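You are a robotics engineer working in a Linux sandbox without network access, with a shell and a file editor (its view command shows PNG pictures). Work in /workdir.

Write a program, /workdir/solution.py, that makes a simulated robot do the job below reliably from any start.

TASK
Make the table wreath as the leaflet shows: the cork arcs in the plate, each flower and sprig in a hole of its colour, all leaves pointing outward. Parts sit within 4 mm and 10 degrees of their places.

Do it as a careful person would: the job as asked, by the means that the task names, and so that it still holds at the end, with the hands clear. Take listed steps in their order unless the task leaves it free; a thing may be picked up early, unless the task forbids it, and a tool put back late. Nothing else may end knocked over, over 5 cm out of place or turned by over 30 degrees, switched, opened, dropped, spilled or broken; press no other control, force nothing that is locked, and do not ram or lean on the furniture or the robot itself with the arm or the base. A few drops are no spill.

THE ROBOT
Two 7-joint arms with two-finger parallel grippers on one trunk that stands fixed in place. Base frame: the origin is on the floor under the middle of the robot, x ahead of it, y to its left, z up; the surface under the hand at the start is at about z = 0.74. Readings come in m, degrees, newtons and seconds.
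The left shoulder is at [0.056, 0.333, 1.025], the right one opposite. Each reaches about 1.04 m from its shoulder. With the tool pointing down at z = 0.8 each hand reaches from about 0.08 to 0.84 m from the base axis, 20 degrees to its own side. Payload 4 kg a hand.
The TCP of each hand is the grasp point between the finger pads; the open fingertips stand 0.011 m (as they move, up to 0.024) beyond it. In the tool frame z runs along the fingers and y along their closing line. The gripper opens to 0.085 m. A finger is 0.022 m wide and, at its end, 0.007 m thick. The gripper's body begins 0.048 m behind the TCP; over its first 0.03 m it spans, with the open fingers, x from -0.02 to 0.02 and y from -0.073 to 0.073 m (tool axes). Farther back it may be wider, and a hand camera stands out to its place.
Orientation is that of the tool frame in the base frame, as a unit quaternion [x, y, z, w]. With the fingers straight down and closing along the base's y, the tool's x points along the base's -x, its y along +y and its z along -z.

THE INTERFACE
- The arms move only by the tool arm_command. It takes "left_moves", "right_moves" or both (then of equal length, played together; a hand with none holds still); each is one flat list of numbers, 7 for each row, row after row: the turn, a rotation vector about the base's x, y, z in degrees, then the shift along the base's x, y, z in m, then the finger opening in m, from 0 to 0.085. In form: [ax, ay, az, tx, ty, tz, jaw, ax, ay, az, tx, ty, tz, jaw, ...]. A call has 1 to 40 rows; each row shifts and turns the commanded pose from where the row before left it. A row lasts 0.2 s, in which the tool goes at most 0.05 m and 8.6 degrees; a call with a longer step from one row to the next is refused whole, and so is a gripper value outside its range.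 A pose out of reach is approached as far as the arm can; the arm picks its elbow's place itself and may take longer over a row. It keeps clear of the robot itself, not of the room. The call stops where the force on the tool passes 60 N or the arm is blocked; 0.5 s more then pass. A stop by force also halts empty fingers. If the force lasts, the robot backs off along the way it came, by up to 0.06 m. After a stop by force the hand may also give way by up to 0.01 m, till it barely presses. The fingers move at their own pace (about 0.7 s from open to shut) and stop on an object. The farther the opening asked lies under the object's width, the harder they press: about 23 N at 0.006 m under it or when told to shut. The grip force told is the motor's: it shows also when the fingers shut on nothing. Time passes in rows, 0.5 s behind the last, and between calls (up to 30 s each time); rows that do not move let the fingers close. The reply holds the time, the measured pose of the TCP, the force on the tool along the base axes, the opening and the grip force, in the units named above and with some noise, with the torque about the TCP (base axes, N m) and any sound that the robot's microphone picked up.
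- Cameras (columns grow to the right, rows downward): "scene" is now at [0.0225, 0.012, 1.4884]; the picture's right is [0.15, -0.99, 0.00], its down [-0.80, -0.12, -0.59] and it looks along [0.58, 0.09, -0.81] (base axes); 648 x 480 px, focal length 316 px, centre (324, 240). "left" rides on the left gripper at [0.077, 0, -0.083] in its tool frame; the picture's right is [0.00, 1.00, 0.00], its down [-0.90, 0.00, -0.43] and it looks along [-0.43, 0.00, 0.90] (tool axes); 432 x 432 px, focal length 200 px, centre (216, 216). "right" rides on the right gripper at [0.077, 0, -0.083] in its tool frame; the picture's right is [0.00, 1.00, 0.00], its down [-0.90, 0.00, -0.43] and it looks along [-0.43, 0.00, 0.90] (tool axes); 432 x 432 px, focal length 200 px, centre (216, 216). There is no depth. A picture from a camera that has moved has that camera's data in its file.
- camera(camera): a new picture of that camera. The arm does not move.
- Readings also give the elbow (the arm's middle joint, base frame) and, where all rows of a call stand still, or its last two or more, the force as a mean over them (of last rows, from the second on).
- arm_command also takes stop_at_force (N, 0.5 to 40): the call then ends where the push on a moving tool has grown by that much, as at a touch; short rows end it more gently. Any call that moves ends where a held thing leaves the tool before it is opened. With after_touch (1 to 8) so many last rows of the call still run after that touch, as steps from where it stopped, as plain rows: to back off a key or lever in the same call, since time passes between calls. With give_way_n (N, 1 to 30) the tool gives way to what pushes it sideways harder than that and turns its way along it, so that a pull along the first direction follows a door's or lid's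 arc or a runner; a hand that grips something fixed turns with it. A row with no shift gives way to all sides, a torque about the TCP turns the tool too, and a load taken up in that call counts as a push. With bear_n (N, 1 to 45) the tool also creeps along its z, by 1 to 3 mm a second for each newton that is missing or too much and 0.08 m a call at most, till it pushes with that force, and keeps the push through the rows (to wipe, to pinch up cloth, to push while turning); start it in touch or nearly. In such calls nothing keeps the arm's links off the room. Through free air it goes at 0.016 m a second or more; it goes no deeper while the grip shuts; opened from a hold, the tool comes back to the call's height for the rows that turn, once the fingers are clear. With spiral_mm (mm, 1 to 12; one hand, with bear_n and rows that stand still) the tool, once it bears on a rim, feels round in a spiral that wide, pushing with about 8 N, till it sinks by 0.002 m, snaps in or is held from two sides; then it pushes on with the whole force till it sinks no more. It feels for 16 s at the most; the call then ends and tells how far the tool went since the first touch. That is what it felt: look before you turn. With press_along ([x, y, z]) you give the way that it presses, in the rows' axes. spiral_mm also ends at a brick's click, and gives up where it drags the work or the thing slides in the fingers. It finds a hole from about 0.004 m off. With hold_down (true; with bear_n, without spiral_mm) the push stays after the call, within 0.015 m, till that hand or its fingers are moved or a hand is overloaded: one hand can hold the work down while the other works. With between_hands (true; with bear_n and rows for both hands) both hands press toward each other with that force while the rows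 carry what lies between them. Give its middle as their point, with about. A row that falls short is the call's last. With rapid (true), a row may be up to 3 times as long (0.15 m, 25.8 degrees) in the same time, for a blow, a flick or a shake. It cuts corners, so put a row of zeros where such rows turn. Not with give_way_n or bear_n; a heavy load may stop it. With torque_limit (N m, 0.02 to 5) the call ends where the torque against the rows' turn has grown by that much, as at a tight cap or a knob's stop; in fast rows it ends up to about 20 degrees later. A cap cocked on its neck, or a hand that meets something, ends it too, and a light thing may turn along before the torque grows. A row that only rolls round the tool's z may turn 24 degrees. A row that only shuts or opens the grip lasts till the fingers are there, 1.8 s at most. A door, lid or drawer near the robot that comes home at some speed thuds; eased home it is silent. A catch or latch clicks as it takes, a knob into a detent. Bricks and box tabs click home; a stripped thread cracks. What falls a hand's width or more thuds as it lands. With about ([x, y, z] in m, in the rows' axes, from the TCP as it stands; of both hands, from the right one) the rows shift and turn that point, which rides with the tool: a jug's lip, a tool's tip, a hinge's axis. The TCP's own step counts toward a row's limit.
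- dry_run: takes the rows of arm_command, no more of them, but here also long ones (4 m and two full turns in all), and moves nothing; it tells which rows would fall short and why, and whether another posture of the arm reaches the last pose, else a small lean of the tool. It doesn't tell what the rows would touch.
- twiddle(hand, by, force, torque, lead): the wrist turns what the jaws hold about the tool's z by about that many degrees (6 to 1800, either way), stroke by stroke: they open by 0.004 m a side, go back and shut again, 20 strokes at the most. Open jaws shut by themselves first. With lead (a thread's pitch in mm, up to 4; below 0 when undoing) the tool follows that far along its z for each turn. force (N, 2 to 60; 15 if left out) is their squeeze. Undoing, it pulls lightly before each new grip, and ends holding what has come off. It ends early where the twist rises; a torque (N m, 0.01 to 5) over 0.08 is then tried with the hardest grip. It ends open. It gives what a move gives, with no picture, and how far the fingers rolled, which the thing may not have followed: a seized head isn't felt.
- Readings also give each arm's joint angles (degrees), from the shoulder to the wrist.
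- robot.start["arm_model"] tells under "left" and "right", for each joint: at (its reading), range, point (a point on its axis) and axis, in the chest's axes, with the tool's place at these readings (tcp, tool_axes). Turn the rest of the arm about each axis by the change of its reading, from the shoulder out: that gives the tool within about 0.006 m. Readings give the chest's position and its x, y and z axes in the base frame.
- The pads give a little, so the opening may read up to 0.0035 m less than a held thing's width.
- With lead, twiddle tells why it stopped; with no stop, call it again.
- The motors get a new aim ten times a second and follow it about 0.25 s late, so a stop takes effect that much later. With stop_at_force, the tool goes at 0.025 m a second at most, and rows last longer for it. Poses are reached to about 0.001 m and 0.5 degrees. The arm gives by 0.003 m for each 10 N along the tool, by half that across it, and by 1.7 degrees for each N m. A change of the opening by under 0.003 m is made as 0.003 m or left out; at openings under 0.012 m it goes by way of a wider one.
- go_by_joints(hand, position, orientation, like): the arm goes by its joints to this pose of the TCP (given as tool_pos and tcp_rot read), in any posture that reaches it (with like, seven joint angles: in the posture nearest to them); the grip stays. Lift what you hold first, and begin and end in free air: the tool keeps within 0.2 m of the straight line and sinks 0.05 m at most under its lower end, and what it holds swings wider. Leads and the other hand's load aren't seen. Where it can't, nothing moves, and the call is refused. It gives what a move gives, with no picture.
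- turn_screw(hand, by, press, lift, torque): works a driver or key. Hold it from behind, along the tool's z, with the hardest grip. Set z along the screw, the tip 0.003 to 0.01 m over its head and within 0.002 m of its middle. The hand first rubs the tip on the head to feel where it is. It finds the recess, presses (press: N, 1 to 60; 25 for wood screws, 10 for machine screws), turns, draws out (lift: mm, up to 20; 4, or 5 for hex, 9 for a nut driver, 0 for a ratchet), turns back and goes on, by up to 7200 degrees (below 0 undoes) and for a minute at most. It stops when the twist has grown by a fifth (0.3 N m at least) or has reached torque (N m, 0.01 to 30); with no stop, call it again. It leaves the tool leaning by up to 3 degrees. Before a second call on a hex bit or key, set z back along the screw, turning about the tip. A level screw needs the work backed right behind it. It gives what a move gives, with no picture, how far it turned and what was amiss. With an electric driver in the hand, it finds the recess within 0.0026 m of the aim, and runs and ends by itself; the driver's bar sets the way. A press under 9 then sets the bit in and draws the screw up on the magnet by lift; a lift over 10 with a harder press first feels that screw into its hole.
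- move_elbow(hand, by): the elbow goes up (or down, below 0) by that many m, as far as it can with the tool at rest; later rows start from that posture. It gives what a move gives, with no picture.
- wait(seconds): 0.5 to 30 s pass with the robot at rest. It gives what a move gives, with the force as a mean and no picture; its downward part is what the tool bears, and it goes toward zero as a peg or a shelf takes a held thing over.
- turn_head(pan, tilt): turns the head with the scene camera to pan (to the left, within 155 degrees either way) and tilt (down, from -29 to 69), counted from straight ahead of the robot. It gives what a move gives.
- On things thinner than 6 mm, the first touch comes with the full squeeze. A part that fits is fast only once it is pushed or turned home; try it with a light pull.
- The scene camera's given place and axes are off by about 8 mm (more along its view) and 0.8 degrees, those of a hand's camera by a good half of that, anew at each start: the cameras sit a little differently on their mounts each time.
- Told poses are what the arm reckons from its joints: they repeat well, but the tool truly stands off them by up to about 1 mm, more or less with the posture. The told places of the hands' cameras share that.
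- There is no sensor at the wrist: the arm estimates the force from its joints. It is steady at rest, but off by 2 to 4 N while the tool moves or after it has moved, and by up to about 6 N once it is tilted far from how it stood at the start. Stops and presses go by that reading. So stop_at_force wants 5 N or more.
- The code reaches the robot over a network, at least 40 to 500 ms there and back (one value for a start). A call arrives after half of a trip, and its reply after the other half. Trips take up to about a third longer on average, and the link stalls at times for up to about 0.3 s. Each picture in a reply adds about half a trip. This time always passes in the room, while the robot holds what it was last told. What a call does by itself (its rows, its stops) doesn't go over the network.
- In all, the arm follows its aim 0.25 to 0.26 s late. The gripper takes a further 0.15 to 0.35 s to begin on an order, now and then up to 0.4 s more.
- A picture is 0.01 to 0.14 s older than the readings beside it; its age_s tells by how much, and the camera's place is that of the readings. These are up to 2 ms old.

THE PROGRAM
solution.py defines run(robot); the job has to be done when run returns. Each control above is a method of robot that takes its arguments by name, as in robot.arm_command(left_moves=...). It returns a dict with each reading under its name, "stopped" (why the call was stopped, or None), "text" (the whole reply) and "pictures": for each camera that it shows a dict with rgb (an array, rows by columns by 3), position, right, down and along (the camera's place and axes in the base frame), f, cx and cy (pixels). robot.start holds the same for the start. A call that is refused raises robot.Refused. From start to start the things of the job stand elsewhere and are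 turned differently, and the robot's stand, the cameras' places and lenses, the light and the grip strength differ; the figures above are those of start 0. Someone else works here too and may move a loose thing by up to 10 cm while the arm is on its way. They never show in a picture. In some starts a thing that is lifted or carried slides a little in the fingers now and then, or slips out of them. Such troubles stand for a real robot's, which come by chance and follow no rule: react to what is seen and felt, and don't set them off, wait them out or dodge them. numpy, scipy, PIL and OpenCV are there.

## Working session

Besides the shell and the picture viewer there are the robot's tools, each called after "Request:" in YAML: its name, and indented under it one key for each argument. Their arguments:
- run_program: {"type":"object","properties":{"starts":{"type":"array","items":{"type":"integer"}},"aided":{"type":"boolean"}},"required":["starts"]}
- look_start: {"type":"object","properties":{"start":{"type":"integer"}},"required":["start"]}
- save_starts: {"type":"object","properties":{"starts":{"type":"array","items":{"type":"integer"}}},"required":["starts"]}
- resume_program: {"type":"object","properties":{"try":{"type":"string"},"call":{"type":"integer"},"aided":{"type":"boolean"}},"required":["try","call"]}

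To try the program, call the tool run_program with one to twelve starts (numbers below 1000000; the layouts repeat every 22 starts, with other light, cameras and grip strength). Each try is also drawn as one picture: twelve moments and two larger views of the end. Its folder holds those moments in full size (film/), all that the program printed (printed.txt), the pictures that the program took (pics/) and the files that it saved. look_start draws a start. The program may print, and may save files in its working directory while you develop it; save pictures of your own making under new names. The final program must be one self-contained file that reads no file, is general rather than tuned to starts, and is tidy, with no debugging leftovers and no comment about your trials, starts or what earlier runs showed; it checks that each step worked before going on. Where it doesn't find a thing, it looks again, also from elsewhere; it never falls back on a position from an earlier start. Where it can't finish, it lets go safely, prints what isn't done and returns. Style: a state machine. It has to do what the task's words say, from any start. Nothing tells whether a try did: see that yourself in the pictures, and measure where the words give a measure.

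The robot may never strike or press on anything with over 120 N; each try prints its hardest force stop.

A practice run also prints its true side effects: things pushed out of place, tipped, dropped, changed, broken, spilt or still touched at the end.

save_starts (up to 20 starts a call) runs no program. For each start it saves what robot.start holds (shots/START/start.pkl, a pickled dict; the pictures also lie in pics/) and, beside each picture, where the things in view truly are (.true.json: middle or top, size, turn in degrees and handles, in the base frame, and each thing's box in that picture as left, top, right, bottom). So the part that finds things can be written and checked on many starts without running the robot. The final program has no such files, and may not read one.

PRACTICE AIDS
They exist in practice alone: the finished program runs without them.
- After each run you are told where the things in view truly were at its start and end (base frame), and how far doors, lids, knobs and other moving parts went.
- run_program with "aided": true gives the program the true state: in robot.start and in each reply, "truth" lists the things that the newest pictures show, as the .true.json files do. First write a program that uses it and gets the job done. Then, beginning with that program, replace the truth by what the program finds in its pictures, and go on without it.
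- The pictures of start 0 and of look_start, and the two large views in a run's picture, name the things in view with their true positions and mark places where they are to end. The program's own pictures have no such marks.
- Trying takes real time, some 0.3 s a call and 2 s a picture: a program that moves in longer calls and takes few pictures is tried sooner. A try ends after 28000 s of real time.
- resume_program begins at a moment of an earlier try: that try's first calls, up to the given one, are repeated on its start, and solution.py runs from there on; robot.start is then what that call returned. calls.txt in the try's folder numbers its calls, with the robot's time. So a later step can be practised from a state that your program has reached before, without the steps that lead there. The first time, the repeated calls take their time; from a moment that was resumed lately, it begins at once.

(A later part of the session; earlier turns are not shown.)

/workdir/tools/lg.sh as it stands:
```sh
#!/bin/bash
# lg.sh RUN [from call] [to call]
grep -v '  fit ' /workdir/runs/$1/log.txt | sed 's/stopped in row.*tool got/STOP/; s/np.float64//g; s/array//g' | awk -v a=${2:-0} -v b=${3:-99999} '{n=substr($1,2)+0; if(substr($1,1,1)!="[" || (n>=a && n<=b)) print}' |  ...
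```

```bash
cd /workdir && W=200 tools/lg.sh 029_start49 645 740 | grep -v 'shift\|File\|^  \|lead\|\] [a-z_]*$\|yaws\|aside\|fit butt\|fit sprig'; grep -h ': \|HEARD' runs/029_start40/log.txt | grep -v 'examine\|over ' | cut -c1-140
```

```text
[647 t1618 r1214]   examine (1, 1) rose [0.85 0.01] [-0.1 -0.2  0.1] 0.0 0.0 TRUE [0.361, 0.21, 0.778] {'tilt': 0}
[651 t1626 r1225]   pick left crown -15 1.1 access [0.3] [-54.  28. -22. 117.  15.  57.  14.]
[654 t1636 r1233]   part rose [0.2463 0.5046 0.7787] 6 [545.37   0.86   0.01] [-3.  -1.8 -0.1] [-2.2  4.3 -0.2]
[662 t1649 r1243]   gripped crown 0.0251 0.1 [ 0.3  0.2 -0.1]
[664 t1653 r1246] fetch_part: the fingers did not get round the crown
[669 t1665 r1259]   pick left crown 0 0.4 access [0.] [-37.  51. -30.  71.  25.  65. -24.]
[672 t1672 r1265]   part rose [0.5965 0.556  0.7791] 0 [635.19   0.88   0.01] [0.3 0.1 0.2] [-0.  0.  0.]
[678 t1682 r1274]   gripped crown 0.0393 14.4 [-0.1  0.1 -0.2]
[687 t1709 r1311]   held  tip [-0.   0.1  0. ] [0.63 0.05] [0.05 0.04 0.06 0.06] mid [ 1.1 -0.  15.5] moved [1.1 0.2 1.6] [ -0.2  -1.7 -10.4]
[690 t1720 r1324]   rings (2, 1) 4 2 [ 0.2 -1.2] [ 0.2 -1.3]
[693 t1726 r1333]   over 3.6 STOP slide 0.0 lateral [-0.1  0.1 -3.6] [0. 0. 0.]
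[699 t1738 r1347]   tamped 1.9
[702 t1741 r1352]   examine (2, 1) rose [0.88 0.01] [-0.5 -0.3  0. ] 0.0 0.0 TRUE [0.338, 0.078, 0.778] {'tilt': 0}
[708 t1760 r1369] fetch_part: the rose is not where it was
[712 t1774 r1382] fetch_part: no way to take the rose
[718 t1789 r1395] fetch_part: no way to take the rose
[724 t1804 r1408] fetch_part: no way to take the rose
[730 t1818 r1421] fetch_part: no way to take the rose
[736 t1833 r1434] fetch_part: no way to take the rose
Traceback (most recent call last):
KeyError: 'stop condition'
[99 t258 r213]   STOPPED arm_command stopped in row 6 (right hand): the held thing left the tool; the commanded pose is now the
[99 t258 r213] fetch_arc: the thing has left the fingers
[171 t462 r346] fetch_arc: the thing has left the fingers
[293 t817 r602] plant: the sprig has slid in the fingers
[360 t986 r722] HEARD: thud
[360 t986 r722]   STOPPED go_by_joints stopped (right hand): the held thing left the tool; the commanded pose is now the measured
[360 t986 r722] trying another way: the right arm found no way
[366 t1002 r732] inspect: the thing has left the fingers
[565 t1523 r1133] plant: the sprig has slid in the fingers
[656 t1754 r1372] fetch_part: the fingers did not get round the stem
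[733 t1968 r1554] HEARD: thud
[733 t1968 r1554]   STOPPED go_by_joints stopped (left hand): the held thing left the tool; the commanded pose is now the measured 
[733 t1968 r1554] trying another way: the left arm found no way
[743 t1993 r1567] inspect: the thing has left the fingers
[1099 t2885 r2297] END {'go_by_joints': (361, 1003), 'camera': (330, 230), 'arm_command': (408, 573)} cpu 379
```

```bash
cd /workdir && ls && wc -l src/* && ls runs 2>/dev/null | tail -20; cat tools/build.sh
```

```text
__pycache__
exp
pics
runs
shots
solution.py
src
start0
tmp
tools
    89 src/a_head.py
    71 src/b_kin.py
    63 src/b_tool.py
   136 src/c_vision.py
   270 src/d_bench.py
   213 src/e_rig.py
   433 src/f_parts.py
   198 src/f_world.py
   116 src/g_travel.py
   267 src/h_plan.py
   567 src/z_job.py
  2423 total
026_start42
026_start43
027_start22
027_start25
027_start27
027_start41
027_start42
027_start43
028_start23
028_start26
028_start27
028_start29
028_start32
028_start36
029_start23
029_start40
029_start44
029_start47
029_start49
029_start64
#!/bin/bash
# build.sh dev ["python statements: _LIMIT=..; _RESUME=('run',call); _STOP='expr'"] | build.sh (final: DEV lines stripped)
cd /workdir
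if [ "$1" = dev ]; then cat src/[a-z]_*.py exp/rec.py > solution.py; [ -n "$2" ] && echo "$2" >> solution.py
else cat src/[a-z]_*.py | grep -v '# DEV$' > solution.py; fi
python3 -m py_compile solution.py && wc -l solution.py
```

```bash
cd /workdir && cat src/a_head.py src/b_kin.py src/b_tool.py src/g_travel.py
```

```text
"""Make the table wreath: cork arcs into the plate, then sprigs, roses and buttercups into their holes.

Lengths are in m and angles in degrees.  A pose is a 4 x 4 matrix.  A part's frame has its origin at the tip of the
stem, z up the stem and x along the leaf.
"""
import itertools
from collections import Counter, namedtuple

import cv2
import numpy as np
from scipy.optimize import least_squares
from scipy.spatial import cKDTree
from scipy.spatial.distance import cdist
from scipy.spatial.transform import Rotation

MM = 0.001
HANDS = ("left", "right")
OTHER = {"left": "right", "right": "left"}
SIDE = {"left": 1.0, "right": -1.0}
X, Y, Z = np.eye(3)
DOWN = np.diag([-1.0, 1.0, -1.0])
OPEN = 0.085
TABLE = 0.74


class Setback(Exception):
    """A step did not work out; the state machine decides how to go on."""


# ---------------------------------------------------------------- geometry

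def unit(v):
    v = np.asarray(v, float)
    return v / np.maximum(np.linalg.norm(v, axis=-1, keepdims=True), 1e-12)


def length(v):
    return np.linalg.norm(v, axis=-1)


def turn(axis, degrees):
    return Rotation.from_rotvec(unit(axis) * np.radians(degrees)).as_matrix()


def pose(place=(0, 0, 0), axes=np.eye(3)):
    T = np.eye(4)
    T[:3, :3], T[:3, 3] = axes, place
    return T


def inverse(T):
    return pose(-T[:3, :3].T @ T[:3, 3], T[:3, :3].T)


def apply(T, points):
    return np.asarray(points) @ T[:3, :3].T + T[:3, 3]


def shifted(T, by):
    return pose(T[:3, 3] + by, T[:3, :3])


def frame(z, y):
    """Axes with the given z, and y as near to the given one as can be."""
    z = unit(z)
    x = unit(np.cross(y, z))
    return np.stack([x, np.cross(z, x), z], axis=1)


def angle_between(a, b):
    return float(np.degrees(np.arccos(np.clip(unit(a) @ unit(b), -1, 1))))


def bearing(v):
    return float(np.degrees(np.arctan2(v[1], v[0])))


def heading(degrees):
    a = np.radians(degrees)
    return np.stack([np.cos(a), np.sin(a), np.zeros_like(a)], axis=-1)


def wrap(degrees, period=360.0):
    return (degrees + period / 2) % period - period / 2


def difference(A, B):
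    """The shift and the turn (a rotation vector in degrees) that take pose A to pose B."""
    return B[:3, 3] - A[:3, 3], np.degrees(Rotation.from_matrix(B[:3, :3] @ A[:3, :3].T).as_rotvec())

# ---------------------------------------------------------------- arm kinematics

class Arm:
    """Forward and inverse kinematics of one arm, for many postures at a time."""

    EASY = np.array([0.0, 35.0, -35.0, 95.0, 25.0, 60.0, 20.0])
    STIFFNESS = np.array([0.4, 1.0, 1.0, 0.2, 0.35, 0.2, 0.15]) / 60.0 ** 2

    def __init__(self, model, chest):
        self.rest = np.array(model["at"])
        self.low, self.high = np.array(model["range"]).T
        self.points = apply(chest, np.array(model["point"]))
        self.axes = unit(np.array(model["axis"]) @ chest[:3, :3].T)
        self.tool = chest @ pose(model["tcp"], Rotation.from_matrix(np.array(model["tool_axes"]).T).as_matrix())
        self.cross = np.cross(np.eye(3)[None], self.axes[:, None, :])

    def forward(self, q):
        """Tool poses, joint places and joint axes of the postures q (n x 7)."""
        a = np.radians(np.atleast_2d(q) - self.rest)[:, :, None, None]
        turns = np.eye(3) + np.sin(a) * self.cross + (1 - np.cos(a)) * (self.cross @ self.cross)
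        R, t = np.tile(np.eye(3), (len(a), 1, 1)), np.zeros((len(a), 3))
        places, axes = [], []
        for j in range(7):
            places.append(R @ self.points[j] + t)
            axes.append(R @ self.axes[j])
            R = R @ turns[:, j]
            t = places[-1] - R @ self.points[j]
        T = np.tile(np.eye(4), (len(a), 1, 1))
        T[:, :3, :3], T[:, :3, 3] = R @ self.tool[:3, :3], R @ self.tool[:3, 3] + t
        return T, np.stack(places, 1), np.stack(axes, 1)

    def strain(self, q):
        """How awkward postures are (far from easy, near a stop, wrist or elbow straight), and its slope."""
        near_stop = np.maximum(q - (self.high - 25), 0) + np.minimum(q - (self.low + 25), 0)
        straight, stretched = np.maximum(28 - np.abs(q[:, 5]), 0), np.maximum(50 - q[:, 3], 0)
        cost = (self.STIFFNESS * (q - self.EASY) ** 2 + (near_stop / 12) ** 2).sum(1)
        cost += (straight / 11) ** 2 + (stretched / 13) ** 2
        slope = 2 * self.STIFFNESS * (q - self.EASY) + near_stop / 72
        slope[:, 5] -= 2 * straight / 11 ** 2 * np.sign(q[:, 5])
        return cost, slope

    def refine(self, targets, q, relax=True):
        """Postures near q that reach the targets, with their strain (infinite where they don't reach)."""
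        q, steps = np.array(q, float), 36 if relax else 12
        for step in range(steps):
            T, places, axes = self.forward(q)
            spin = Rotation.from_matrix(targets[:, :3, :3] @ T[:, :3, :3].transpose(0, 2, 1)).as_rotvec()
            error = np.concatenate([targets[:, :3, 3] - T[:, :3, 3], 0.3 * spin], 1)
            J = np.concatenate([np.cross(axes, T[:, None, :3, 3] - places), 0.3 * axes], 2)
            pseudo = J @ np.linalg.inv(J.transpose(0, 2, 1) @ J + 2e-4 * np.eye(6))
            move = np.degrees((pseudo @ error[:, :, None])[:, :, 0])
            if relax and 5 < step < steps - 5:
                ease = np.clip(-120 * self.strain(q)[1], -8, 8)[:, :, None]
                move += (ease - pseudo @ (J.transpose(0, 2, 1) @ ease))[:, :, 0]
            q += move * np.minimum(1, 35 / np.maximum(np.abs(move).max(1, keepdims=True), 1e-9))
            q[:, 6] = wrap(q[:, 6]) if relax and step < 8 else q[:, 6]
            q = np.clip(q, self.low + 3, self.high - 3)
        sound = (length(error) < 1.5 * MM) & (places[:, 3:, 2].min(1) > TABLE + 0.12)
        return q, np.where(sound, self.strain(q)[0], np.inf)

    def solve(self, targets):
        """The easiest posture for each target, and its strain."""
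        targets = np.asarray(targets).reshape(-1, 4, 4)
        seeds = np.array([[0, 40, -35, 90, 25, 60, 100], [0, 40, -35, 90, 25, 60, -100],
                          [-20, 65, -65, 100, 110, 55, 0], [10, 45, -20, 95, -40, -50, 0]], float)
        q, cost = self.refine(np.repeat(targets, len(seeds), 0), np.tile(seeds, (len(targets), 1)))
        cost = (cost + 1.5 * (q[:, 5] < 0)).reshape(len(targets), -1)
        best, rows = cost.argmin(1), np.arange(len(targets))
        return q.reshape(len(targets), -1, 7)[rows, best], cost[rows, best]


# ---------------------------------------------------------------- the gripper's shape

CAMERA_MOUNT = pose((0.0768, 0, -0.0833), frame((-0.4305, 0, 0.9026), (-0.9026, 0, -0.4305)))
CORNERS = np.array(list(itertools.product((-1.0, 1.0), repeat=3)))
FINGER_AND_PALM_BOXES = 11


def tip_reach(opening):
    """How far the fingertips stand beyond the TCP."""
    return np.sqrt(0.057 ** 2 - ((opening - 0.013) / 2) ** 2) - 0.0328


def gripper_boxes(opening, narrowest=None):
    """Middles and half sizes of boxes in the tool frame that hold the gripper as it closes down to `narrowest`."""
    narrowest = opening if narrowest is None else narrowest
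    inner, outer, tip = narrowest / 2 / MM, opening / 2 / MM, tip_reach(narrowest) / MM
    rear = tip_reach(opening) / MM
    finger = [(-11, 11, inner, outer + 7.5, rear - 8, tip),
              (-11, 11, inner, outer + 12.5, rear - 39, tip - 7),
              (-19.5, 19.5, inner, outer + 31, rear - 58, tip - 39),
              (-19.5, 19.5, inner / 2, min(outer + 50, 76), rear - 76, tip - 58),
              (-19.5, 19.5, 0, min(outer + 62, 77), -100, tip - 74)]
    mirrored = [(x0, x1, -y1, -y0, z0, z1) for x0, x1, y0, y1, z0, z1 in finger]
    body = [(-20, 20, -30, 30, -80, -50), (-38, 38, -40, 40, -160, -78), (-56, -30, -25, 25, -124, -82),
            (30, 100, -19, 19, -125, -80), (30, 87, -46, 46, -180, -128), (-38, 38, -38, 38, -330, -160)]
    limits = np.array(finger + mirrored + body).reshape(-1, 3, 2) * MM
    return limits.mean(2), (limits[..., 1] - limits[..., 0]) / 2


def box_corners(boxes):
    return boxes[0][:, None] + boxes[1][:, None] * CORNERS


def box_edges(boxes):
    """Balls of no size along the edges of the boxes, closer together on the small ones."""
    points = []
    for corners, half in zip(box_corners(boxes), boxes[1]):
        for a, b in itertools.combinations(corners, 2):
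            if np.count_nonzero(a != b) == 1:
                points.append(np.linspace(a, b, 2 + int(length(a - b) / np.clip(half.min(), 4 * MM, 20 * MM))))
    return np.pad(np.concatenate(points), ((0, 0), (0, 1)))


def moved_balls(T, balls):
    return np.column_stack([apply(T, balls[:, :3]), balls[:, 3]])


def clearance(tool, boxes, balls, enough=0.02):
    """The gap between the gripper at the pose `tool` and balls (x, y, z, radius), counted up to `enough`."""
    local = ((balls[:, :3] - tool[:3, 3]) @ tool[:3, :3]).astype(np.float32)
    low, high = (boxes[0] - boxes[1]).min(0), (boxes[0] + boxes[1]).max(0)
    near = ((local > low - enough - balls[:, 3:]) & (local < high + enough + balls[:, 3:])).all(1)
    if not near.any():
        return enough
    beyond = np.abs(local[near, None] - boxes[0].astype(np.float32)) - boxes[1].astype(np.float32)
    gaps = np.sqrt((np.maximum(beyond, 0) ** 2).sum(2)) + np.minimum(beyond.max(2), 0)
    return min(enough, float((gaps.min(1) - balls[near, 3]).min()))


def headroom(tool, boxes):
    """How far the gripper's lowest corner is over the table."""
    return float(apply(tool, box_corners(boxes))[..., 2].min() - TABLE)

# ---------------------------------------------------------------- moving about over the table

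FLIGHT = 0.078  # the height over the table above which nothing on it stands, bar the leaflet


def camera_pose(target, distance, azimuth, elevation, lift=10.0):
    """The tool pose whose camera sees the target from there, `lift` degrees above the picture's middle."""
    ray = heading(azimuth) * np.cos(np.radians(elevation)) - Z * np.sin(np.radians(elevation))
    right = heading(azimuth + 90.0)
    axes = turn(right, -lift) @ np.stack([right, np.cross(ray, right), ray], 1)
    return pose(target - distance * ray, axes) @ inverse(CAMERA_MOUNT)


class Pilot:
    """Takes the hands from place to place, clear of the things on the table, the leaflet and each other."""

    def __init__(self, bench):
        self.bench = bench
        self.resting = set()

    def hazards(self, hand):
        other = hand.other
        return np.concatenate([self.bench.leaflet, moved_balls(other.tool, np.concatenate(
            [box_edges(other.boxes), other.load]))])

    @staticmethod
    def room(hand, T, hazards):
        """How much room a hand on its way has to spare at the pose T."""
        spare = min(hand.height(T) - FLIGHT, clearance(T, hand.boxes, hazards, 0.05) - 0.012)
        if len(hand.load):
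            load = moved_balls(T, hand.load)
            gaps = cKDTree(hazards[:, :3]).query(load[:, :3])[0] - load[:, 3]
            spare = min(spare, gaps.min() - 0.025)
        return spare

    def travel(self, hand, q, detours=3):
        self.resting.discard(hand.name)
        hazards = self.hazards(hand)
        way = np.linspace(hand.joints, q, 17)
        tools = hand.arm.forward(way)[0]
        spare = np.array([self.room(hand, T, hazards) for T in tools])
        worst = spare.argmin()
        if spare[worst] > min(0, spare[0], spare[-1]) - 4 * MM:
            return hand.swing(q)
        ways_out = unit([Z, Z - X, Z + hand.side * Y, hand.side * Y, -X])
        aside = np.array([shifted(tools[worst], far * out) for far in (0.04, 0.08, 0.13, 0.2) for out in ways_out])
        for T, via, strain in zip(aside, *hand.arm.refine(aside, np.tile(way[worst], (len(aside), 1)), relax=False)):
            if detours and np.isfinite(strain) and self.room(hand, T, hazards) > 0.02:
                self.travel(hand, via, detours - 1)
                return self.travel(hand, q, detours - 1)
        raise Setback(f"no clear way for the {hand.name} hand")

    def options(self, hand, targets, costs):
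        """The targets that the hand can go to, cheapest first, as (number, posture)."""
        q, strain = hand.arm.solve(targets)
        total = strain + np.abs(q - hand.joints).max(1) / 120 + costs
        hazards = self.hazards(hand)
        return ((k, q[k]) for k in np.argsort(total)
                if np.isfinite(total[k]) and self.room(hand, targets[k], hazards) >= 0)

    def go(self, hand, targets, costs=0.0):
        """Goes to the easiest of the targets and tells which one that was."""
        for k, q in itertools.islice(self.options(hand, np.array(targets), costs), 4):
            try:
                self.travel(hand, q)
                return k
            except Setback as setback:
                print("trying another way:", setback)
        raise Setback(f"the {hand.name} hand can't get there")

    def rise(self, hand, back=0.0):
        """Draws a hand back along its fingers, and then straight up till it and its load are over all things."""
        T = hand.tool @ pose(-back * Z)
        if back or hand.height(T) < FLIGHT:
            hand.line(T, shifted(T, max(FLIGHT + 4 * MM - hand.height(T), 0) * Z), step=0.02)

    def rest(self, hand):
        """Takes a hand out of the way, to its own side."""
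        if hand.name not in self.resting:
            places = [pose((0.34, hand.side * 0.5, 1.0), turn(Z, yaw) @ DOWN) for yaw in range(0, 360, 30)]
            try:
                self.go(hand, places)
            except Setback:
                hand.line(shifted(hand.tool, 0.07 * (Z + hand.side * Y)))
                self.go(hand, places)
            self.resting.add(hand.name)

    def aim_camera(self, hand, target, distance, elevation, azimuth_cost, lift=10.0):
        """Turns the hand's camera on the target, and tells the azimuth that it looks along."""
        if hand.jaw < OPEN and not len(hand.load):
            hand.grip(OPEN)
        choices = [(azimuth, elevation + more, distance * farther,
                    azimuth_cost(azimuth) + abs(more) / 8 + 6 * (farther - 1))
                   for azimuth in range(-180, 180, 20) for more in (0, -14, 14) for farther in (1, 1.25)]
        targets = [camera_pose(target, far, azimuth, high, lift) for azimuth, high, far, _ in choices]
        k = self.go(hand, targets, np.array([choice[3] for choice in choices]))
        return choices[k][0]

    def look(self, hand):
        view = hand.rig.look(hand.name)
        view.blank(self.bench.leaflet)
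        return view

    def look_along(self, hand, target, distance, elevation, azimuth):
        self.aim_camera(hand, target, distance, elevation, lambda a: abs(wrap(a - azimuth)) / 12, lift=14.0)
        return hand.rig.look(hand.name)

    def look_round(self, hand, target, distance, elevation, count=2):
        """Views of the target from sides that lie well apart."""
        views, taken = [], []
        for _ in range(count):
            taken.append(self.aim_camera(hand, target, distance, elevation,
                                         lambda a: sum(max(0, 95 - abs(wrap(a - b))) / 6 for b in taken)))
            views.append(self.look(hand))
        return views
```

```bash
cd /workdir && cat src/e_rig.py src/h_plan.py
```

```text
# ---------------------------------------------------------------- the robot

LIGHT_GRIP = 10.5  # N


class Hand:
    """One arm with its gripper and camera.  Its poses are the true ones, as far as the calibration knows them."""

    def __init__(self, rig, name, chest):
        self.rig, self.name, self.side = rig, name, SIDE[name]
        self.arm = Arm(rig.readings["arm_model"][name], chest)
        self.joint_offsets, self.base_offset = np.zeros(7), np.zeros(3)
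        self.jaw = self.opening
        self.aim = self.tool
        self.load = np.zeros((0, 4))

    @property
    def other(self):
        return self.rig.hands[OTHER[self.name]]

    @property
    def joints(self):
        return np.array(self.rig.readings[self.name + "_joint angles"])

    @property
    def opening(self):
        return self.rig.readings[self.name + "_opening"]

    @property
    def force(self):
        return self.rig.readings[self.name + "_grasp_force"]

    @property
    def tool(self):
        readings = self.rig.readings
        told = pose(readings[self.name + "_tool_pos"], Rotation.from_quat(readings[self.name + "_tcp_rot"]).as_matrix())
        return self.error(self.joints) @ told

    @property
    def boxes(self):
        return gripper_boxes(min(self.opening, OPEN))

    def height(self, T):
        """How far the lowest point of the gripper and its load is over the table, with the tool at T."""
        load = moved_balls(T, self.load)
        return min([headroom(T, self.boxes), *(load[:, 2] - load[:, 3] - TABLE)])

    def error(self, q):
        """What takes a told pose to the true one in the posture q."""
        told, true = self.arm.forward([q, q + self.joint_offsets])[0]
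        return shifted(true, self.base_offset) @ inverse(told)

    def rows(self, waypoints, step):
        rows, last = [], self.aim
        for T in waypoints:
            shift, spin = difference(last, T)
            count = int(max(1, np.ceil(length(shift) / step), np.ceil(length(spin) / 8)))
            rows += [[*(spin / count), *(shift / count), self.jaw]] * count
            last = T
        return rows

    def play(self, rows, **options):
        for first in range(0, len(rows), 40):
            moves = [float(number) for row in rows[first:first + 40] for number in row]
            self.rig.readings = self.rig.robot.arm_command(**{self.name + "_moves": moves}, **options)
            if self.rig.readings["stopped"]:
                return False
        return True

    def line(self, *waypoints, step=0.035, **options):
        """Goes straight through the waypoints; tells whether it came to the last one."""
        free = self.play(self.rows(waypoints, step), **options)
        shift, spin = difference(self.tool, waypoints[-1])
        arrived = free and length(shift) < 4 * MM and length(spin) < 3
        self.aim = waypoints[-1] if arrived else self.tool
        return arrived

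    def settle(self, T, within=0.4 * MM):
        """Goes to T and takes out what the arm misses it by."""
        arrived = self.line(T)
        for _ in range(3):
            shift, spin = difference(self.tool, T)
            if not arrived or (length(shift) < within and length(spin) < 0.6):
                break
            self.play([[*(0.7 * spin), *(0.7 * shift), self.jaw]])
        return arrived

    def grip(self, opening):
        self.jaw = float(np.clip(opening, 0, OPEN))
        self.play([[0, 0, 0, 0, 0, 0, self.jaw]] * 3)

    def squeeze(self, width):
        """Shuts the fingers step by step on something frail of about that width, till they hold it lightly."""
        if self.jaw > width:
            self.grip(width - 2 * MM)
        while self.force < LIGHT_GRIP and self.jaw > width - 0.012:
            self.grip(self.jaw - max((LIGHT_GRIP + 2 - self.force) / 4.5, 1.0) * MM)

    def swing(self, q):
        """Goes to the posture q by the joints, or where that is refused by rows along the same way."""
        T = self.arm.forward(q)[0][0]
        try:
            self.rig.readings = self.rig.robot.go_by_joints(
                hand=self.name, position=T[:3, 3].tolist(), like=[float(angle) for angle in q],
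                orientation=Rotation.from_matrix(T[:3, :3]).as_quat().tolist())
            self.aim = self.error(q) @ T
            if self.rig.readings["stopped"] or length(difference(self.tool, self.aim)[0]) > 4 * MM:
                self.aim = self.tool
        except self.rig.robot.Refused:
            way = np.linspace(self.joints, q, 2 + int(np.abs(q - self.joints).max() / 7))[1:]
            self.line(*self.arm.forward(way)[0])
        shift, spin = difference(self.tool, T)
        if length(shift) > 0.01 or length(spin) > 5:
            raise Setback(f"the {self.name} arm found no way")


Sighting = namedtuple("Sighting", "camera joints told f centre rings")  # a ring is its arc, its hole and its pixel


class Rig:
    """The two hands and the three cameras."""

    def __init__(self, robot):
        self.robot, self.readings = robot, robot.start
        chest = pose(robot.start["chest position"], np.array(robot.start["chest axes"]).T)
        self.hands = {name: Hand(self, name, chest) for name in HANDS}
        self.mounts = {camera: np.eye(4) for camera in ("scene",) + HANDS}
        self.gains = {camera: np.ones(3) for camera in self.mounts}
        for camera, picture in robot.start["pictures"].items():
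            self.gains[camera] = white_balance(self.view_of(camera, picture))
        self.sightings, self.sighted_arcs = [], []

    def look(self, camera):
        return self.view_of(camera, self.robot.camera(camera=camera)["pictures"][camera])

    def view_of(self, camera, picture):
        view = View(camera, picture, self.gains[camera])
        if camera in HANDS:
            view.joints = self.hands[camera].joints
            self.place(view)
        for hand in self.hands.values():
            corners = apply(hand.tool, box_corners(hand.boxes))
            for box in corners[:FINGER_AND_PALM_BOXES] if hand.name == camera else corners:
                view.block(box)
        view.n, view.raw_blocked = getattr(self.robot, "n", 0), view.blocked.copy()  # DEV
        return view

    def place(self, view):
        view.pose = self.hands[view.camera].error(view.joints) @ view.told @ self.mounts[view.camera]

    def calibrate(self, views, z):
        """Adds the arcs that these views show at the height z to the sightings, and fits the hands to all of them."""
        first = len(self.sighted_arcs)
        for view in views:
            rings = []
            for arc in find_arcs(view, z):
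                known = [k for k in range(first, len(self.sighted_arcs)) if same_arc(arc, self.sighted_arcs[k])]
                if not known:
                    known = [len(self.sighted_arcs)]
                    self.sighted_arcs.append(arc)
                rings += [(known[0], k, *view.project(ring)[0]) for k, ring in measure_rings(view, arc).items()]
            if rings:
                rings = np.array(rings)
                self.sightings.append(Sighting(view.camera, view.joints, view.told, view.f, view.centre, rings))
        if self.sightings:
            self.adjust()
        for view in views:
            self.place(view)

    def adjust(self):
        """Bundle adjustment of the camera mounts, the joints' offsets and the sighted arcs."""
        views = self.sightings
        rings = np.concatenate([view.rings for view in views])
        in_view = np.concatenate([[k] * len(view.rings) for k, view in enumerate(views)])
        on_arc, holes = rings[:, 0].astype(int), HOLES[rings[:, 1].astype(int)]
        by_hand = np.array([HANDS.index(view.camera) for view in views])
        told, arcs = np.array([view.told for view in views]), np.array(self.sighted_arcs)
        chains = [self.hands[view.camera].arm.forward(view.joints) for view in views]
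        pivots, axes = (np.concatenate([chain[k] for chain in chains]) for k in (1, 2))
        levers = np.cross(axes, told[:, None, :3, 3] - pivots)
        lenses = np.array([[view.f, *view.centre] for view in views])[in_view]
        hand_spread = np.array([4 * MM] * 3 + [0.008] * 3 + [0.002] * 7 + [0.6 * MM] * 3)
        spread = np.concatenate([hand_spread, hand_spread, np.full(3 * len(views), 0.2 * MM),
                                 np.tile([0.02, 0.02, 0.1], len(arcs))])

        def parts(x):
            hands, slack, moves = np.split(x * spread, [32, 32 + 3 * len(views)])
            return hands.reshape(2, 16), slack.reshape(-1, 3), moves.reshape(-1, 3)

        def residuals(x):
            hands, slack, moves = parts(x)
            own = hands[by_hand]
            sway = Rotation.from_rotvec((own[:, 6:13, None] * axes).sum(1)).as_matrix()
            R = sway @ told[:, :3, :3] @ Rotation.from_rotvec(own[:, 3:6]).as_matrix()
            eyes = (told[:, :3, 3] + (told[:, :3, :3] @ own[:, :3, None])[..., 0]
                    + (own[:, 6:13, None] * levers).sum(1) + own[:, 13:] + slack)
            turned = Rotation.from_rotvec(moves[:, 2:] * Z).as_matrix() @ arcs[:, :3, :3]
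            places = (turned[on_arc] @ holes[..., None])[..., 0] + (arcs[:, :3, 3] + moves * (X + Y))[on_arc]
            local = ((places - eyes[in_view])[:, None] @ R[in_view])[:, 0]
            miss = (lenses[:, 1:] + lenses[:, :1] * local[:, :2] / local[:, 2:] - rings[:, 2:]) / 0.15
            softened = miss / (1 + (miss ** 2).sum(1, keepdims=True) / 4) ** 0.35
            return np.concatenate([softened.ravel(), x])

        fit = least_squares(residuals, np.zeros(len(spread)), method="lm", max_nfev=60 * len(spread))
        hands, _, moves = parts(fit.x)
        self.sighted_arcs = [pose(arc[:3, 3] + move * (X + Y), turn(Z, np.degrees(move[2])) @ arc[:3, :3])
                             for arc, move in zip(arcs, moves)]
        for name, own in zip(HANDS, hands):
            hand = self.hands[name]
            self.mounts[name] = pose(own[:3], Rotation.from_rotvec(own[3:6]).as_matrix())
            hand.joint_offsets, hand.base_offset = np.degrees(own[6:13]), own[13:]
            hand.aim = hand.tool

# ---------------------------------------------------------------- choosing grasps

# `tool` is the tool's pose in the thing's frame; `width` is the opening read in the grip, `wide` the one before it;
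# a flower's paper head bears only a `light` grip.
Grasp = namedtuple("Grasp", "family tool width wide lean cost light", defaults=[False])
Held = namedtuple("Held", "hand kind grasp pose")  # `pose` is the thing's pose in the tool frame; an arc has no kind
Move = namedtuple("Move", "hand grasp target posture")

HOVER = 0.05  # of a stem's tip over its hole
HANDOVER_COST = 4.0


def make_grasp(family, point, depth, approach, closing, width, spare, lean, cost):
    """The grasp whose fingertips reach `depth` beyond the point."""
    tool = pose(point + (depth - tip_reach(width)) * unit(approach), frame(approach, closing))
    return Grasp(family, tool, width, width + spare, lean, cost)


def part_grasps(kind):
    """Grasps by the crown, which can plant a part, and by the leaf or the stem, which lead to a handover."""
    grasps = []
    for closing in heading(np.arange(0, 360, 30.0) + 15 * kind.leafy):
        for lean in (0, -15, 15, -30, 30) + (() if kind.leafy else (-45, 45, -65, 65, -90, 90)):
            grasp = make_grasp("crown", kind.middle, (7.5 if kind.leafy else 9) * MM, turn(closing, lean) @ -Z, closing,
                               kind.width, 0.013, lean, (min(abs(lean), 45) / 28) ** 2)
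            hides_hole = kind.leafy and grasp.tool[0, 0] > 0.5
            cost = grasp.cost + 1.0 * hides_hole + 0.4 * kind.leafy * abs(closing[0])
            grasps.append(grasp._replace(cost=cost, light=not kind.leafy))
        for lean in (-78, 78, -95, 95, -120, 120, -150, 150, 180):
            point, depth = (6 * MM * Z, 4 * MM) if abs(lean) < 100 else (5 * MM * Z, (abs(lean) / 15 - 3) * MM)
            grasps.append(make_grasp("stem", point, depth, turn(closing, lean) @ -Z, closing, 5 * MM, 0.013, lean,
                                     0.5 + 1.5 * kind.leafy))
    blade = turn(Y, -7.8)
    for angle, side, depth in itertools.product(range(-100, 101, 25) if kind.leafy else (), (-1, 1), (6, -5)):
        grasps.append(make_grasp("leaf", np.array([31, 0, 25.6]) * MM, depth * MM, blade @ -heading(angle),
                                 side * blade[:, 2], 3.5 * MM, 0.017, angle, 0.7 * (depth < 0)))
    gripped = {"crown": ~kind.green | (length(kind.balls[:, :2]) < MM), "leaf": kind.on_leaf,
               "stem": kind.balls[:, 2] < 0.019}
    return [grasp for grasp in grasps
            if clearance(grasp.tool, sweep(grasp), kind.balls[~gripped[grasp.family]]) > 0.5 * MM]


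def arc_grasps():
    return [make_grasp("arc", ARC_MIDDLE[0] * heading(angle), (11 - abs(lean) / 8) * MM,
                       turn(heading(angle), lean) @ -Z, side * heading(angle), 0.0431, 0.014, lean,
                       (angle / 18) ** 2 + (lean / 20) ** 2)
            for angle in (0, -14, 14, -30, 30) for lean in (0, -15, 15, -30, 30) for side in (-1, 1)]


def sweep(grasp):
    return gripper_boxes(grasp.wide, grasp.width)


def arc_balls():
    bend = heading(np.linspace(-40, 40, 9))
    return np.array([(*(radius * way)[:2], -0.012, 0.013) for radius in (0.083, 0.105) for way in bend])


def drawn_back(T, by):
    return T @ pose(-by * Z)


def above(T, boxes):
    """Where a hand waits before it comes down to T."""
    near = drawn_back(T, 0.035)
    return shifted(near, max(FLIGHT + 0.012 - headroom(near, boxes), 0) * Z)


def tightness(gap, least, ample):
    return np.inf if gap < least else 4 * max(0.0, 1 - gap / ample) ** 2


GRASPS = {kind: part_grasps(kind) for kind in KINDS}
ARC_GRASPS = arc_grasps()


class Planner:
    """Chooses hands, grasps and holes by what the arms reach with ease and the fingers have room for."""

    def __init__(self, rig, bench, pilot):
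        self.hands, self.bench, self.pilot = list(rig.hands.values()), bench, pilot
        self.tables, self.failed = {}, []

    @property
    def station(self):
        """The place beside the plate over which parts are handed over and looked at."""
        x, y = self.bench.plate[:2, 3]
        return np.array([np.clip(x, 0.46, 0.53), y - np.copysign(0.17, y), TABLE + 0.15])

    def hand_for(self, place):
        return max(self.hands, key=lambda hand: hand.side * (place[1] - self.bench.plate[1, 3] / 3))

    def access(self, thing, grasps, obstacles, least):
        """For each grasp of a thing on the table, how hard it is for the fingers to get there."""
        costs = np.full(len(grasps), np.inf)
        for k, grasp in enumerate(grasps):
            T, boxes = thing @ grasp.tool, sweep(grasp)
            slant = angle_between(T[:3, 2], -Z)
            if slant < 58 and headroom(T, boxes) > 1.2 * MM:
                gap = min(clearance(drawn_back(T, back), boxes, obstacles, 6 * MM) for back in (0, 0.017, 0.035))
                shifts_and_spins = (difference(T, move.target) for move in self.failed)
                tried = sum(length(shift) < 0.012 and length(spin) < 25 for shift, spin in shifts_and_spins)
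                costs[k] = (tightness(gap, least, 6 * MM) + tightness(headroom(T, boxes), 0, 5 * MM)
                            + (slant / 35) ** 2 + 3 * tried)
        return costs

    def reach(self, hand, thing, grasps, costs):
        """Adds the arm's strain to the costs of the grasps, and gives the postures to wait in."""
        costs, postures = costs.copy(), np.zeros((len(grasps), 7))
        chosen = np.flatnonzero(np.isfinite(costs))
        if len(chosen):
            targets = np.array([thing @ grasps[k].tool for k in chosen])
            waits = np.array([above(T, sweep(grasps[k])) for T, k in zip(targets, chosen)])
            postures[chosen], strain = hand.arm.solve(waits)
            lower = hand.arm.refine(targets, postures[chosen], relax=False)[1]
            leaflet = np.array([clearance(T, sweep(grasps[k]), self.bench.leaflet) for T, k in zip(waits, chosen)])
            under_other_arm = np.maximum(-hand.side * targets[:, 1, 3] - 0.33, 0) / 0.04
            failures = sum(length(targets[:, :3, 3] - move.target[:3, 3]) < 0.05
                           for move in self.failed if move.hand is hand)
            costs[chosen] += (0.6 * np.maximum(strain, lower) + np.where(leaflet > 0.008, 0, np.inf)
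                              + under_other_arm ** 2 + 1.5 * failures)
        return costs, postures

    def choose(self, thing, grasps, access, sequel):
        """The best way to take a thing, given what each grasp leads to for each hand, and its cost."""
        best = (np.inf, None)
        for hand in self.hands:
            costs, postures = self.reach(hand, thing, grasps, access + sequel(hand))
            costs += np.abs(postures - hand.joints).max(1) / 400
            k = costs.argmin()
            if costs[k] < best[0]:
                best = (costs[k], Move(hand, grasps[k], thing @ grasps[k].tool, postures[k]))
        return best

    def seating_costs(self, hand, slot, tools, but):
        """How hard it is to set an arc into a quarter of the plate, for tool poses in the arc's frame."""
        targets = self.bench.slot(slot) @ np.asarray(tools)
        strain = hand.arm.solve([shifted(T, 0.075 * Z) for T in targets])[1]
        obstacles = self.bench.obstacles(apply(self.bench.slot(slot), ARC_MIDDLE), but)
        gaps = [clearance(T, gripper_boxes(0.053), obstacles) for T in targets]
        return 0.6 * strain + np.array([tightness(gap, 0.0, 4 * MM) for gap in gaps])

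    def arc_move(self, arcs, slots, least):
        """The best of these arcs to fetch next, the quarter for it, and the way to take it."""
        tools, own = [grasp.tool for grasp in ARC_GRASPS], np.array([grasp.cost for grasp in ARC_GRASPS])
        only = arcs[0] if len(arcs) == 1 else None
        seating = {hand: np.array([self.seating_costs(hand, slot, tools, only) for slot in slots])
                   for hand in self.hands}
        plans = []
        for arc in arcs:
            access = self.access(arc, ARC_GRASPS, self.bench.obstacles(apply(arc, ARC_MIDDLE), but=arc), least)
            plans.append(self.choose(arc, ARC_GRASPS, access + own, lambda hand: seating[hand].min(0)) + (arc,))
        _, move, arc = min(plans, key=lambda plan: plan[0])
        print("  arc plan", [round(plan[0], 1) for plan in plans])  # DEV
        if move is None:
            raise Setback("no way to take an arc")
        return arc, slots[seating[move.hand][:, [grasp is move.grasp for grasp in ARC_GRASPS]].argmin()], move

    def planting_costs(self, hand, kind, hole, targets, least=MM):
        """How hard these tool poses are for setting a part into the hole, with its neighbours in theirs."""
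        bench = self.bench
        earlier = [Part(other, bench.seat(near)).balls for other in KINDS[:KINDS.index(kind) + 1]
                   for near in bench.holes(other) if near != hole]
        obstacles = np.concatenate([bench.obstacles(bench.mouth(hole), but=bench.planted.get(hole)), *earlier])
        boxes = gripper_boxes(kind.width + 0.009, kind.width)
        costs = 0.6 * hand.arm.solve([shifted(T, (HOVER + HOLE_DEPTH) * Z) for T in targets])[1]
        for k in np.flatnonzero(np.isfinite(costs)):
            costs[k] += tightness(clearance(targets[k], boxes, obstacles, 8 * MM), least, 8 * MM)
        return costs

    def planting_table(self, hand, kind, hole):
        """For each grasp, the cost of planting with it in that hole."""
        key = (hand.name, hole, *np.round(self.bench.mouth(hole) / 0.02))
        if key not in self.tables:
            grasps, costs = GRASPS[kind], np.full(len(GRASPS[kind]), np.inf)
            usable = [k for k, grasp in enumerate(grasps) if grasp.family == "crown" and abs(grasp.lean) <= 45]
            targets = [self.bench.seat(hole) @ grasps[k].tool for k in usable]
            costs[usable] = self.planting_costs(hand, kind, hole, targets)
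            if not kind.leafy:
                leans = np.array([grasps[k].lean for k in usable])
                costs[usable] = [costs[usable][leans == lean].min() for lean in leans]
            self.tables[key] = costs + [grasp.cost for grasp in grasps]
        return self.tables[key]

    def courtesy(self, hand, kind):
        """For each free hole, a cost that leaves to the other hand those that it reaches well."""
        holes = self.bench.free_holes(kind)
        others = np.array([min(self.planting_table(hand.other, kind, hole).min(), 5.0) for hole in holes])
        return dict(zip(holes, 0.6 * (others.max() - others)))

    def prospects(self, hand, kind):
        """For each grasp, the cost of getting from there to a planted part, with handovers where needed."""
        direct = {one: np.min([self.planting_table(one, kind, hole) + cost
                               for hole, cost in self.courtesy(one, kind).items()], 0) for one in self.hands}
        back_again = 2 * HANDOVER_COST + direct[hand].min()
        across = HANDOVER_COST + direct[hand.other].min()
        return np.array([min(cost, back_again + 1, across + 2 * HANDOVER_COST) if grasp.family == "crown"
                         else min(across, back_again) + grasp.cost for grasp, cost in zip(GRASPS[kind], direct[hand])])

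    def part_move(self, part, least):
        grasps = GRASPS[part.kind]
        access = self.access(part.pose, grasps, self.bench.obstacles(part.middle, but=part), least)
        _, move = self.choose(part.pose, grasps, access, lambda hand: self.prospects(hand, part.kind))
        if move is None:
            raise Setback(f"no way to take the {part.kind.name}")
        print("  pick", move.hand.name, move.grasp.family, move.grasp.lean, round(_, 1), "access", access[[g is move.grasp for g in grasps]].round(1), move.posture.round())  # DEV
        return move

    def adjusting_move(self, hole):
        """The way to take a planted part by its crown, so as to set it right."""
        part = self.bench.planted[hole]
        grasps = [grasp for grasp in GRASPS[part.kind] if grasp.family == "crown" and abs(grasp.lean) <= 30]
        access = self.access(part.pose, grasps, self.bench.obstacles(part.middle, but=part), -4 * MM)
        targets = [self.bench.seat(hole) @ grasp.tool for grasp in grasps]
        move = self.choose(part.pose, grasps, access + [grasp.cost for grasp in grasps],
                           lambda hand: self.planting_costs(hand, part.kind, hole, targets, -4 * MM))[1]
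        if move is None:
            raise Setback(f"no way to set the {part.kind.name} right")
        return move

    def planting(self, held):
        """The hole for a held part and the part's pose in it, or None where this hold reaches none."""
        if held.grasp.family != "crown":
            return None
        best = (8 + HANDOVER_COST, None)
        for hole, courtesy in self.courtesy(held.hand, held.kind).items():
            seats = [self.bench.seat(hole) @ pose(axes=turn(Z, yaw))
                     for yaw in range(0, 360, 360 if held.kind.leafy else 20)]
            costs = self.planting_costs(held.hand, held.kind, hole, [seat @ inverse(held.pose) for seat in seats])
            if costs.min() + courtesy < best[0]:
                best = (costs.min() + courtesy, (hole, seats[costs.argmin()]))
        return best[1]

    def handover(self, held):
        """The giver's posture at the station, and the way in which the other hand takes the part there."""
        giver, taker, grasps = held.hand, held.hand.other, GRASPS[held.kind]
        spun = held.pose if held.kind.leafy else pose(held.pose[:3, 3], frame(held.pose[:3, 2], Y))
        fingers = moved_balls(inverse(spun), box_edges(gripper_boxes(held.grasp.width + 0.008)))
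        costs = self.prospects(taker, held.kind)
        for k in np.flatnonzero(np.isfinite(costs)):
            gap = min(clearance(drawn_back(grasps[k].tool, back), sweep(grasps[k]), fingers, 6 * MM)
                      for back in (0, 0.02, 0.045))
            costs[k] += tightness(gap, 0.3 * MM, 6 * MM)
        takes = [k for k in np.argsort(costs)[:24] if costs[k] < costs.min() + 2 * HANDOVER_COST + 2]
        gives = []
        for aside, pitch, roll in itertools.product((-20, 10, 40), (0, 22, 45, 68), range(0, 360, 30)):
            axes = turn(Z, -giver.side * (90 - aside)) @ turn(Y, pitch) @ frame(X, Y) @ turn(Z, roll)
            middle = self.station + (0.04 if pitch < 30 else 0) * Z
            gives.append(pose(middle - axes @ apply(spun, held.kind.middle), axes))
        postures, strains = giver.arm.solve(gives)
        easy = unit([0.3, -taker.side, -1])
        pairs = [(0.6 * strains[g] + costs[k], g, k, gives[g] @ spun @ grasps[k].tool)
                 for g in np.flatnonzero(np.isfinite(strains)) for k in takes
                 if self.pilot.room(giver, gives[g], self.bench.leaflet) >= 0]
        pairs = sorted(pairs, key=lambda pair: pair[0] + (angle_between(pair[3][:3, 2], easy) / 35) ** 2)[:250]
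        pairs = [pair for pair in pairs if headroom(pair[3], sweep(grasps[pair[2]])) > FLIGHT
                 and clearance(pair[3], sweep(grasps[pair[2]]), self.bench.leaflet) > 0.015]
        if pairs:
            waits, strains = taker.arm.solve([drawn_back(pair[3], 0.075) for pair in pairs])
            strains = np.maximum(strains, taker.arm.refine(np.array([pair[3] for pair in pairs]), waits, False)[1])
            totals = 0.6 * strains + [pair[0] for pair in pairs]
            if np.isfinite(totals.min()):
                _, g, k, target = pairs[totals.argmin()]
                print("  handover", grasps[k].family, grasps[k].lean, totals.min().round(1), costs[k].round(1), postures[g].round(), waits[totals.argmin()].round())  # DEV
                return postures[g], spun, Move(taker, grasps[k], target, waits[totals.argmin()])
        raise Setback("no way to hand the part over")
```

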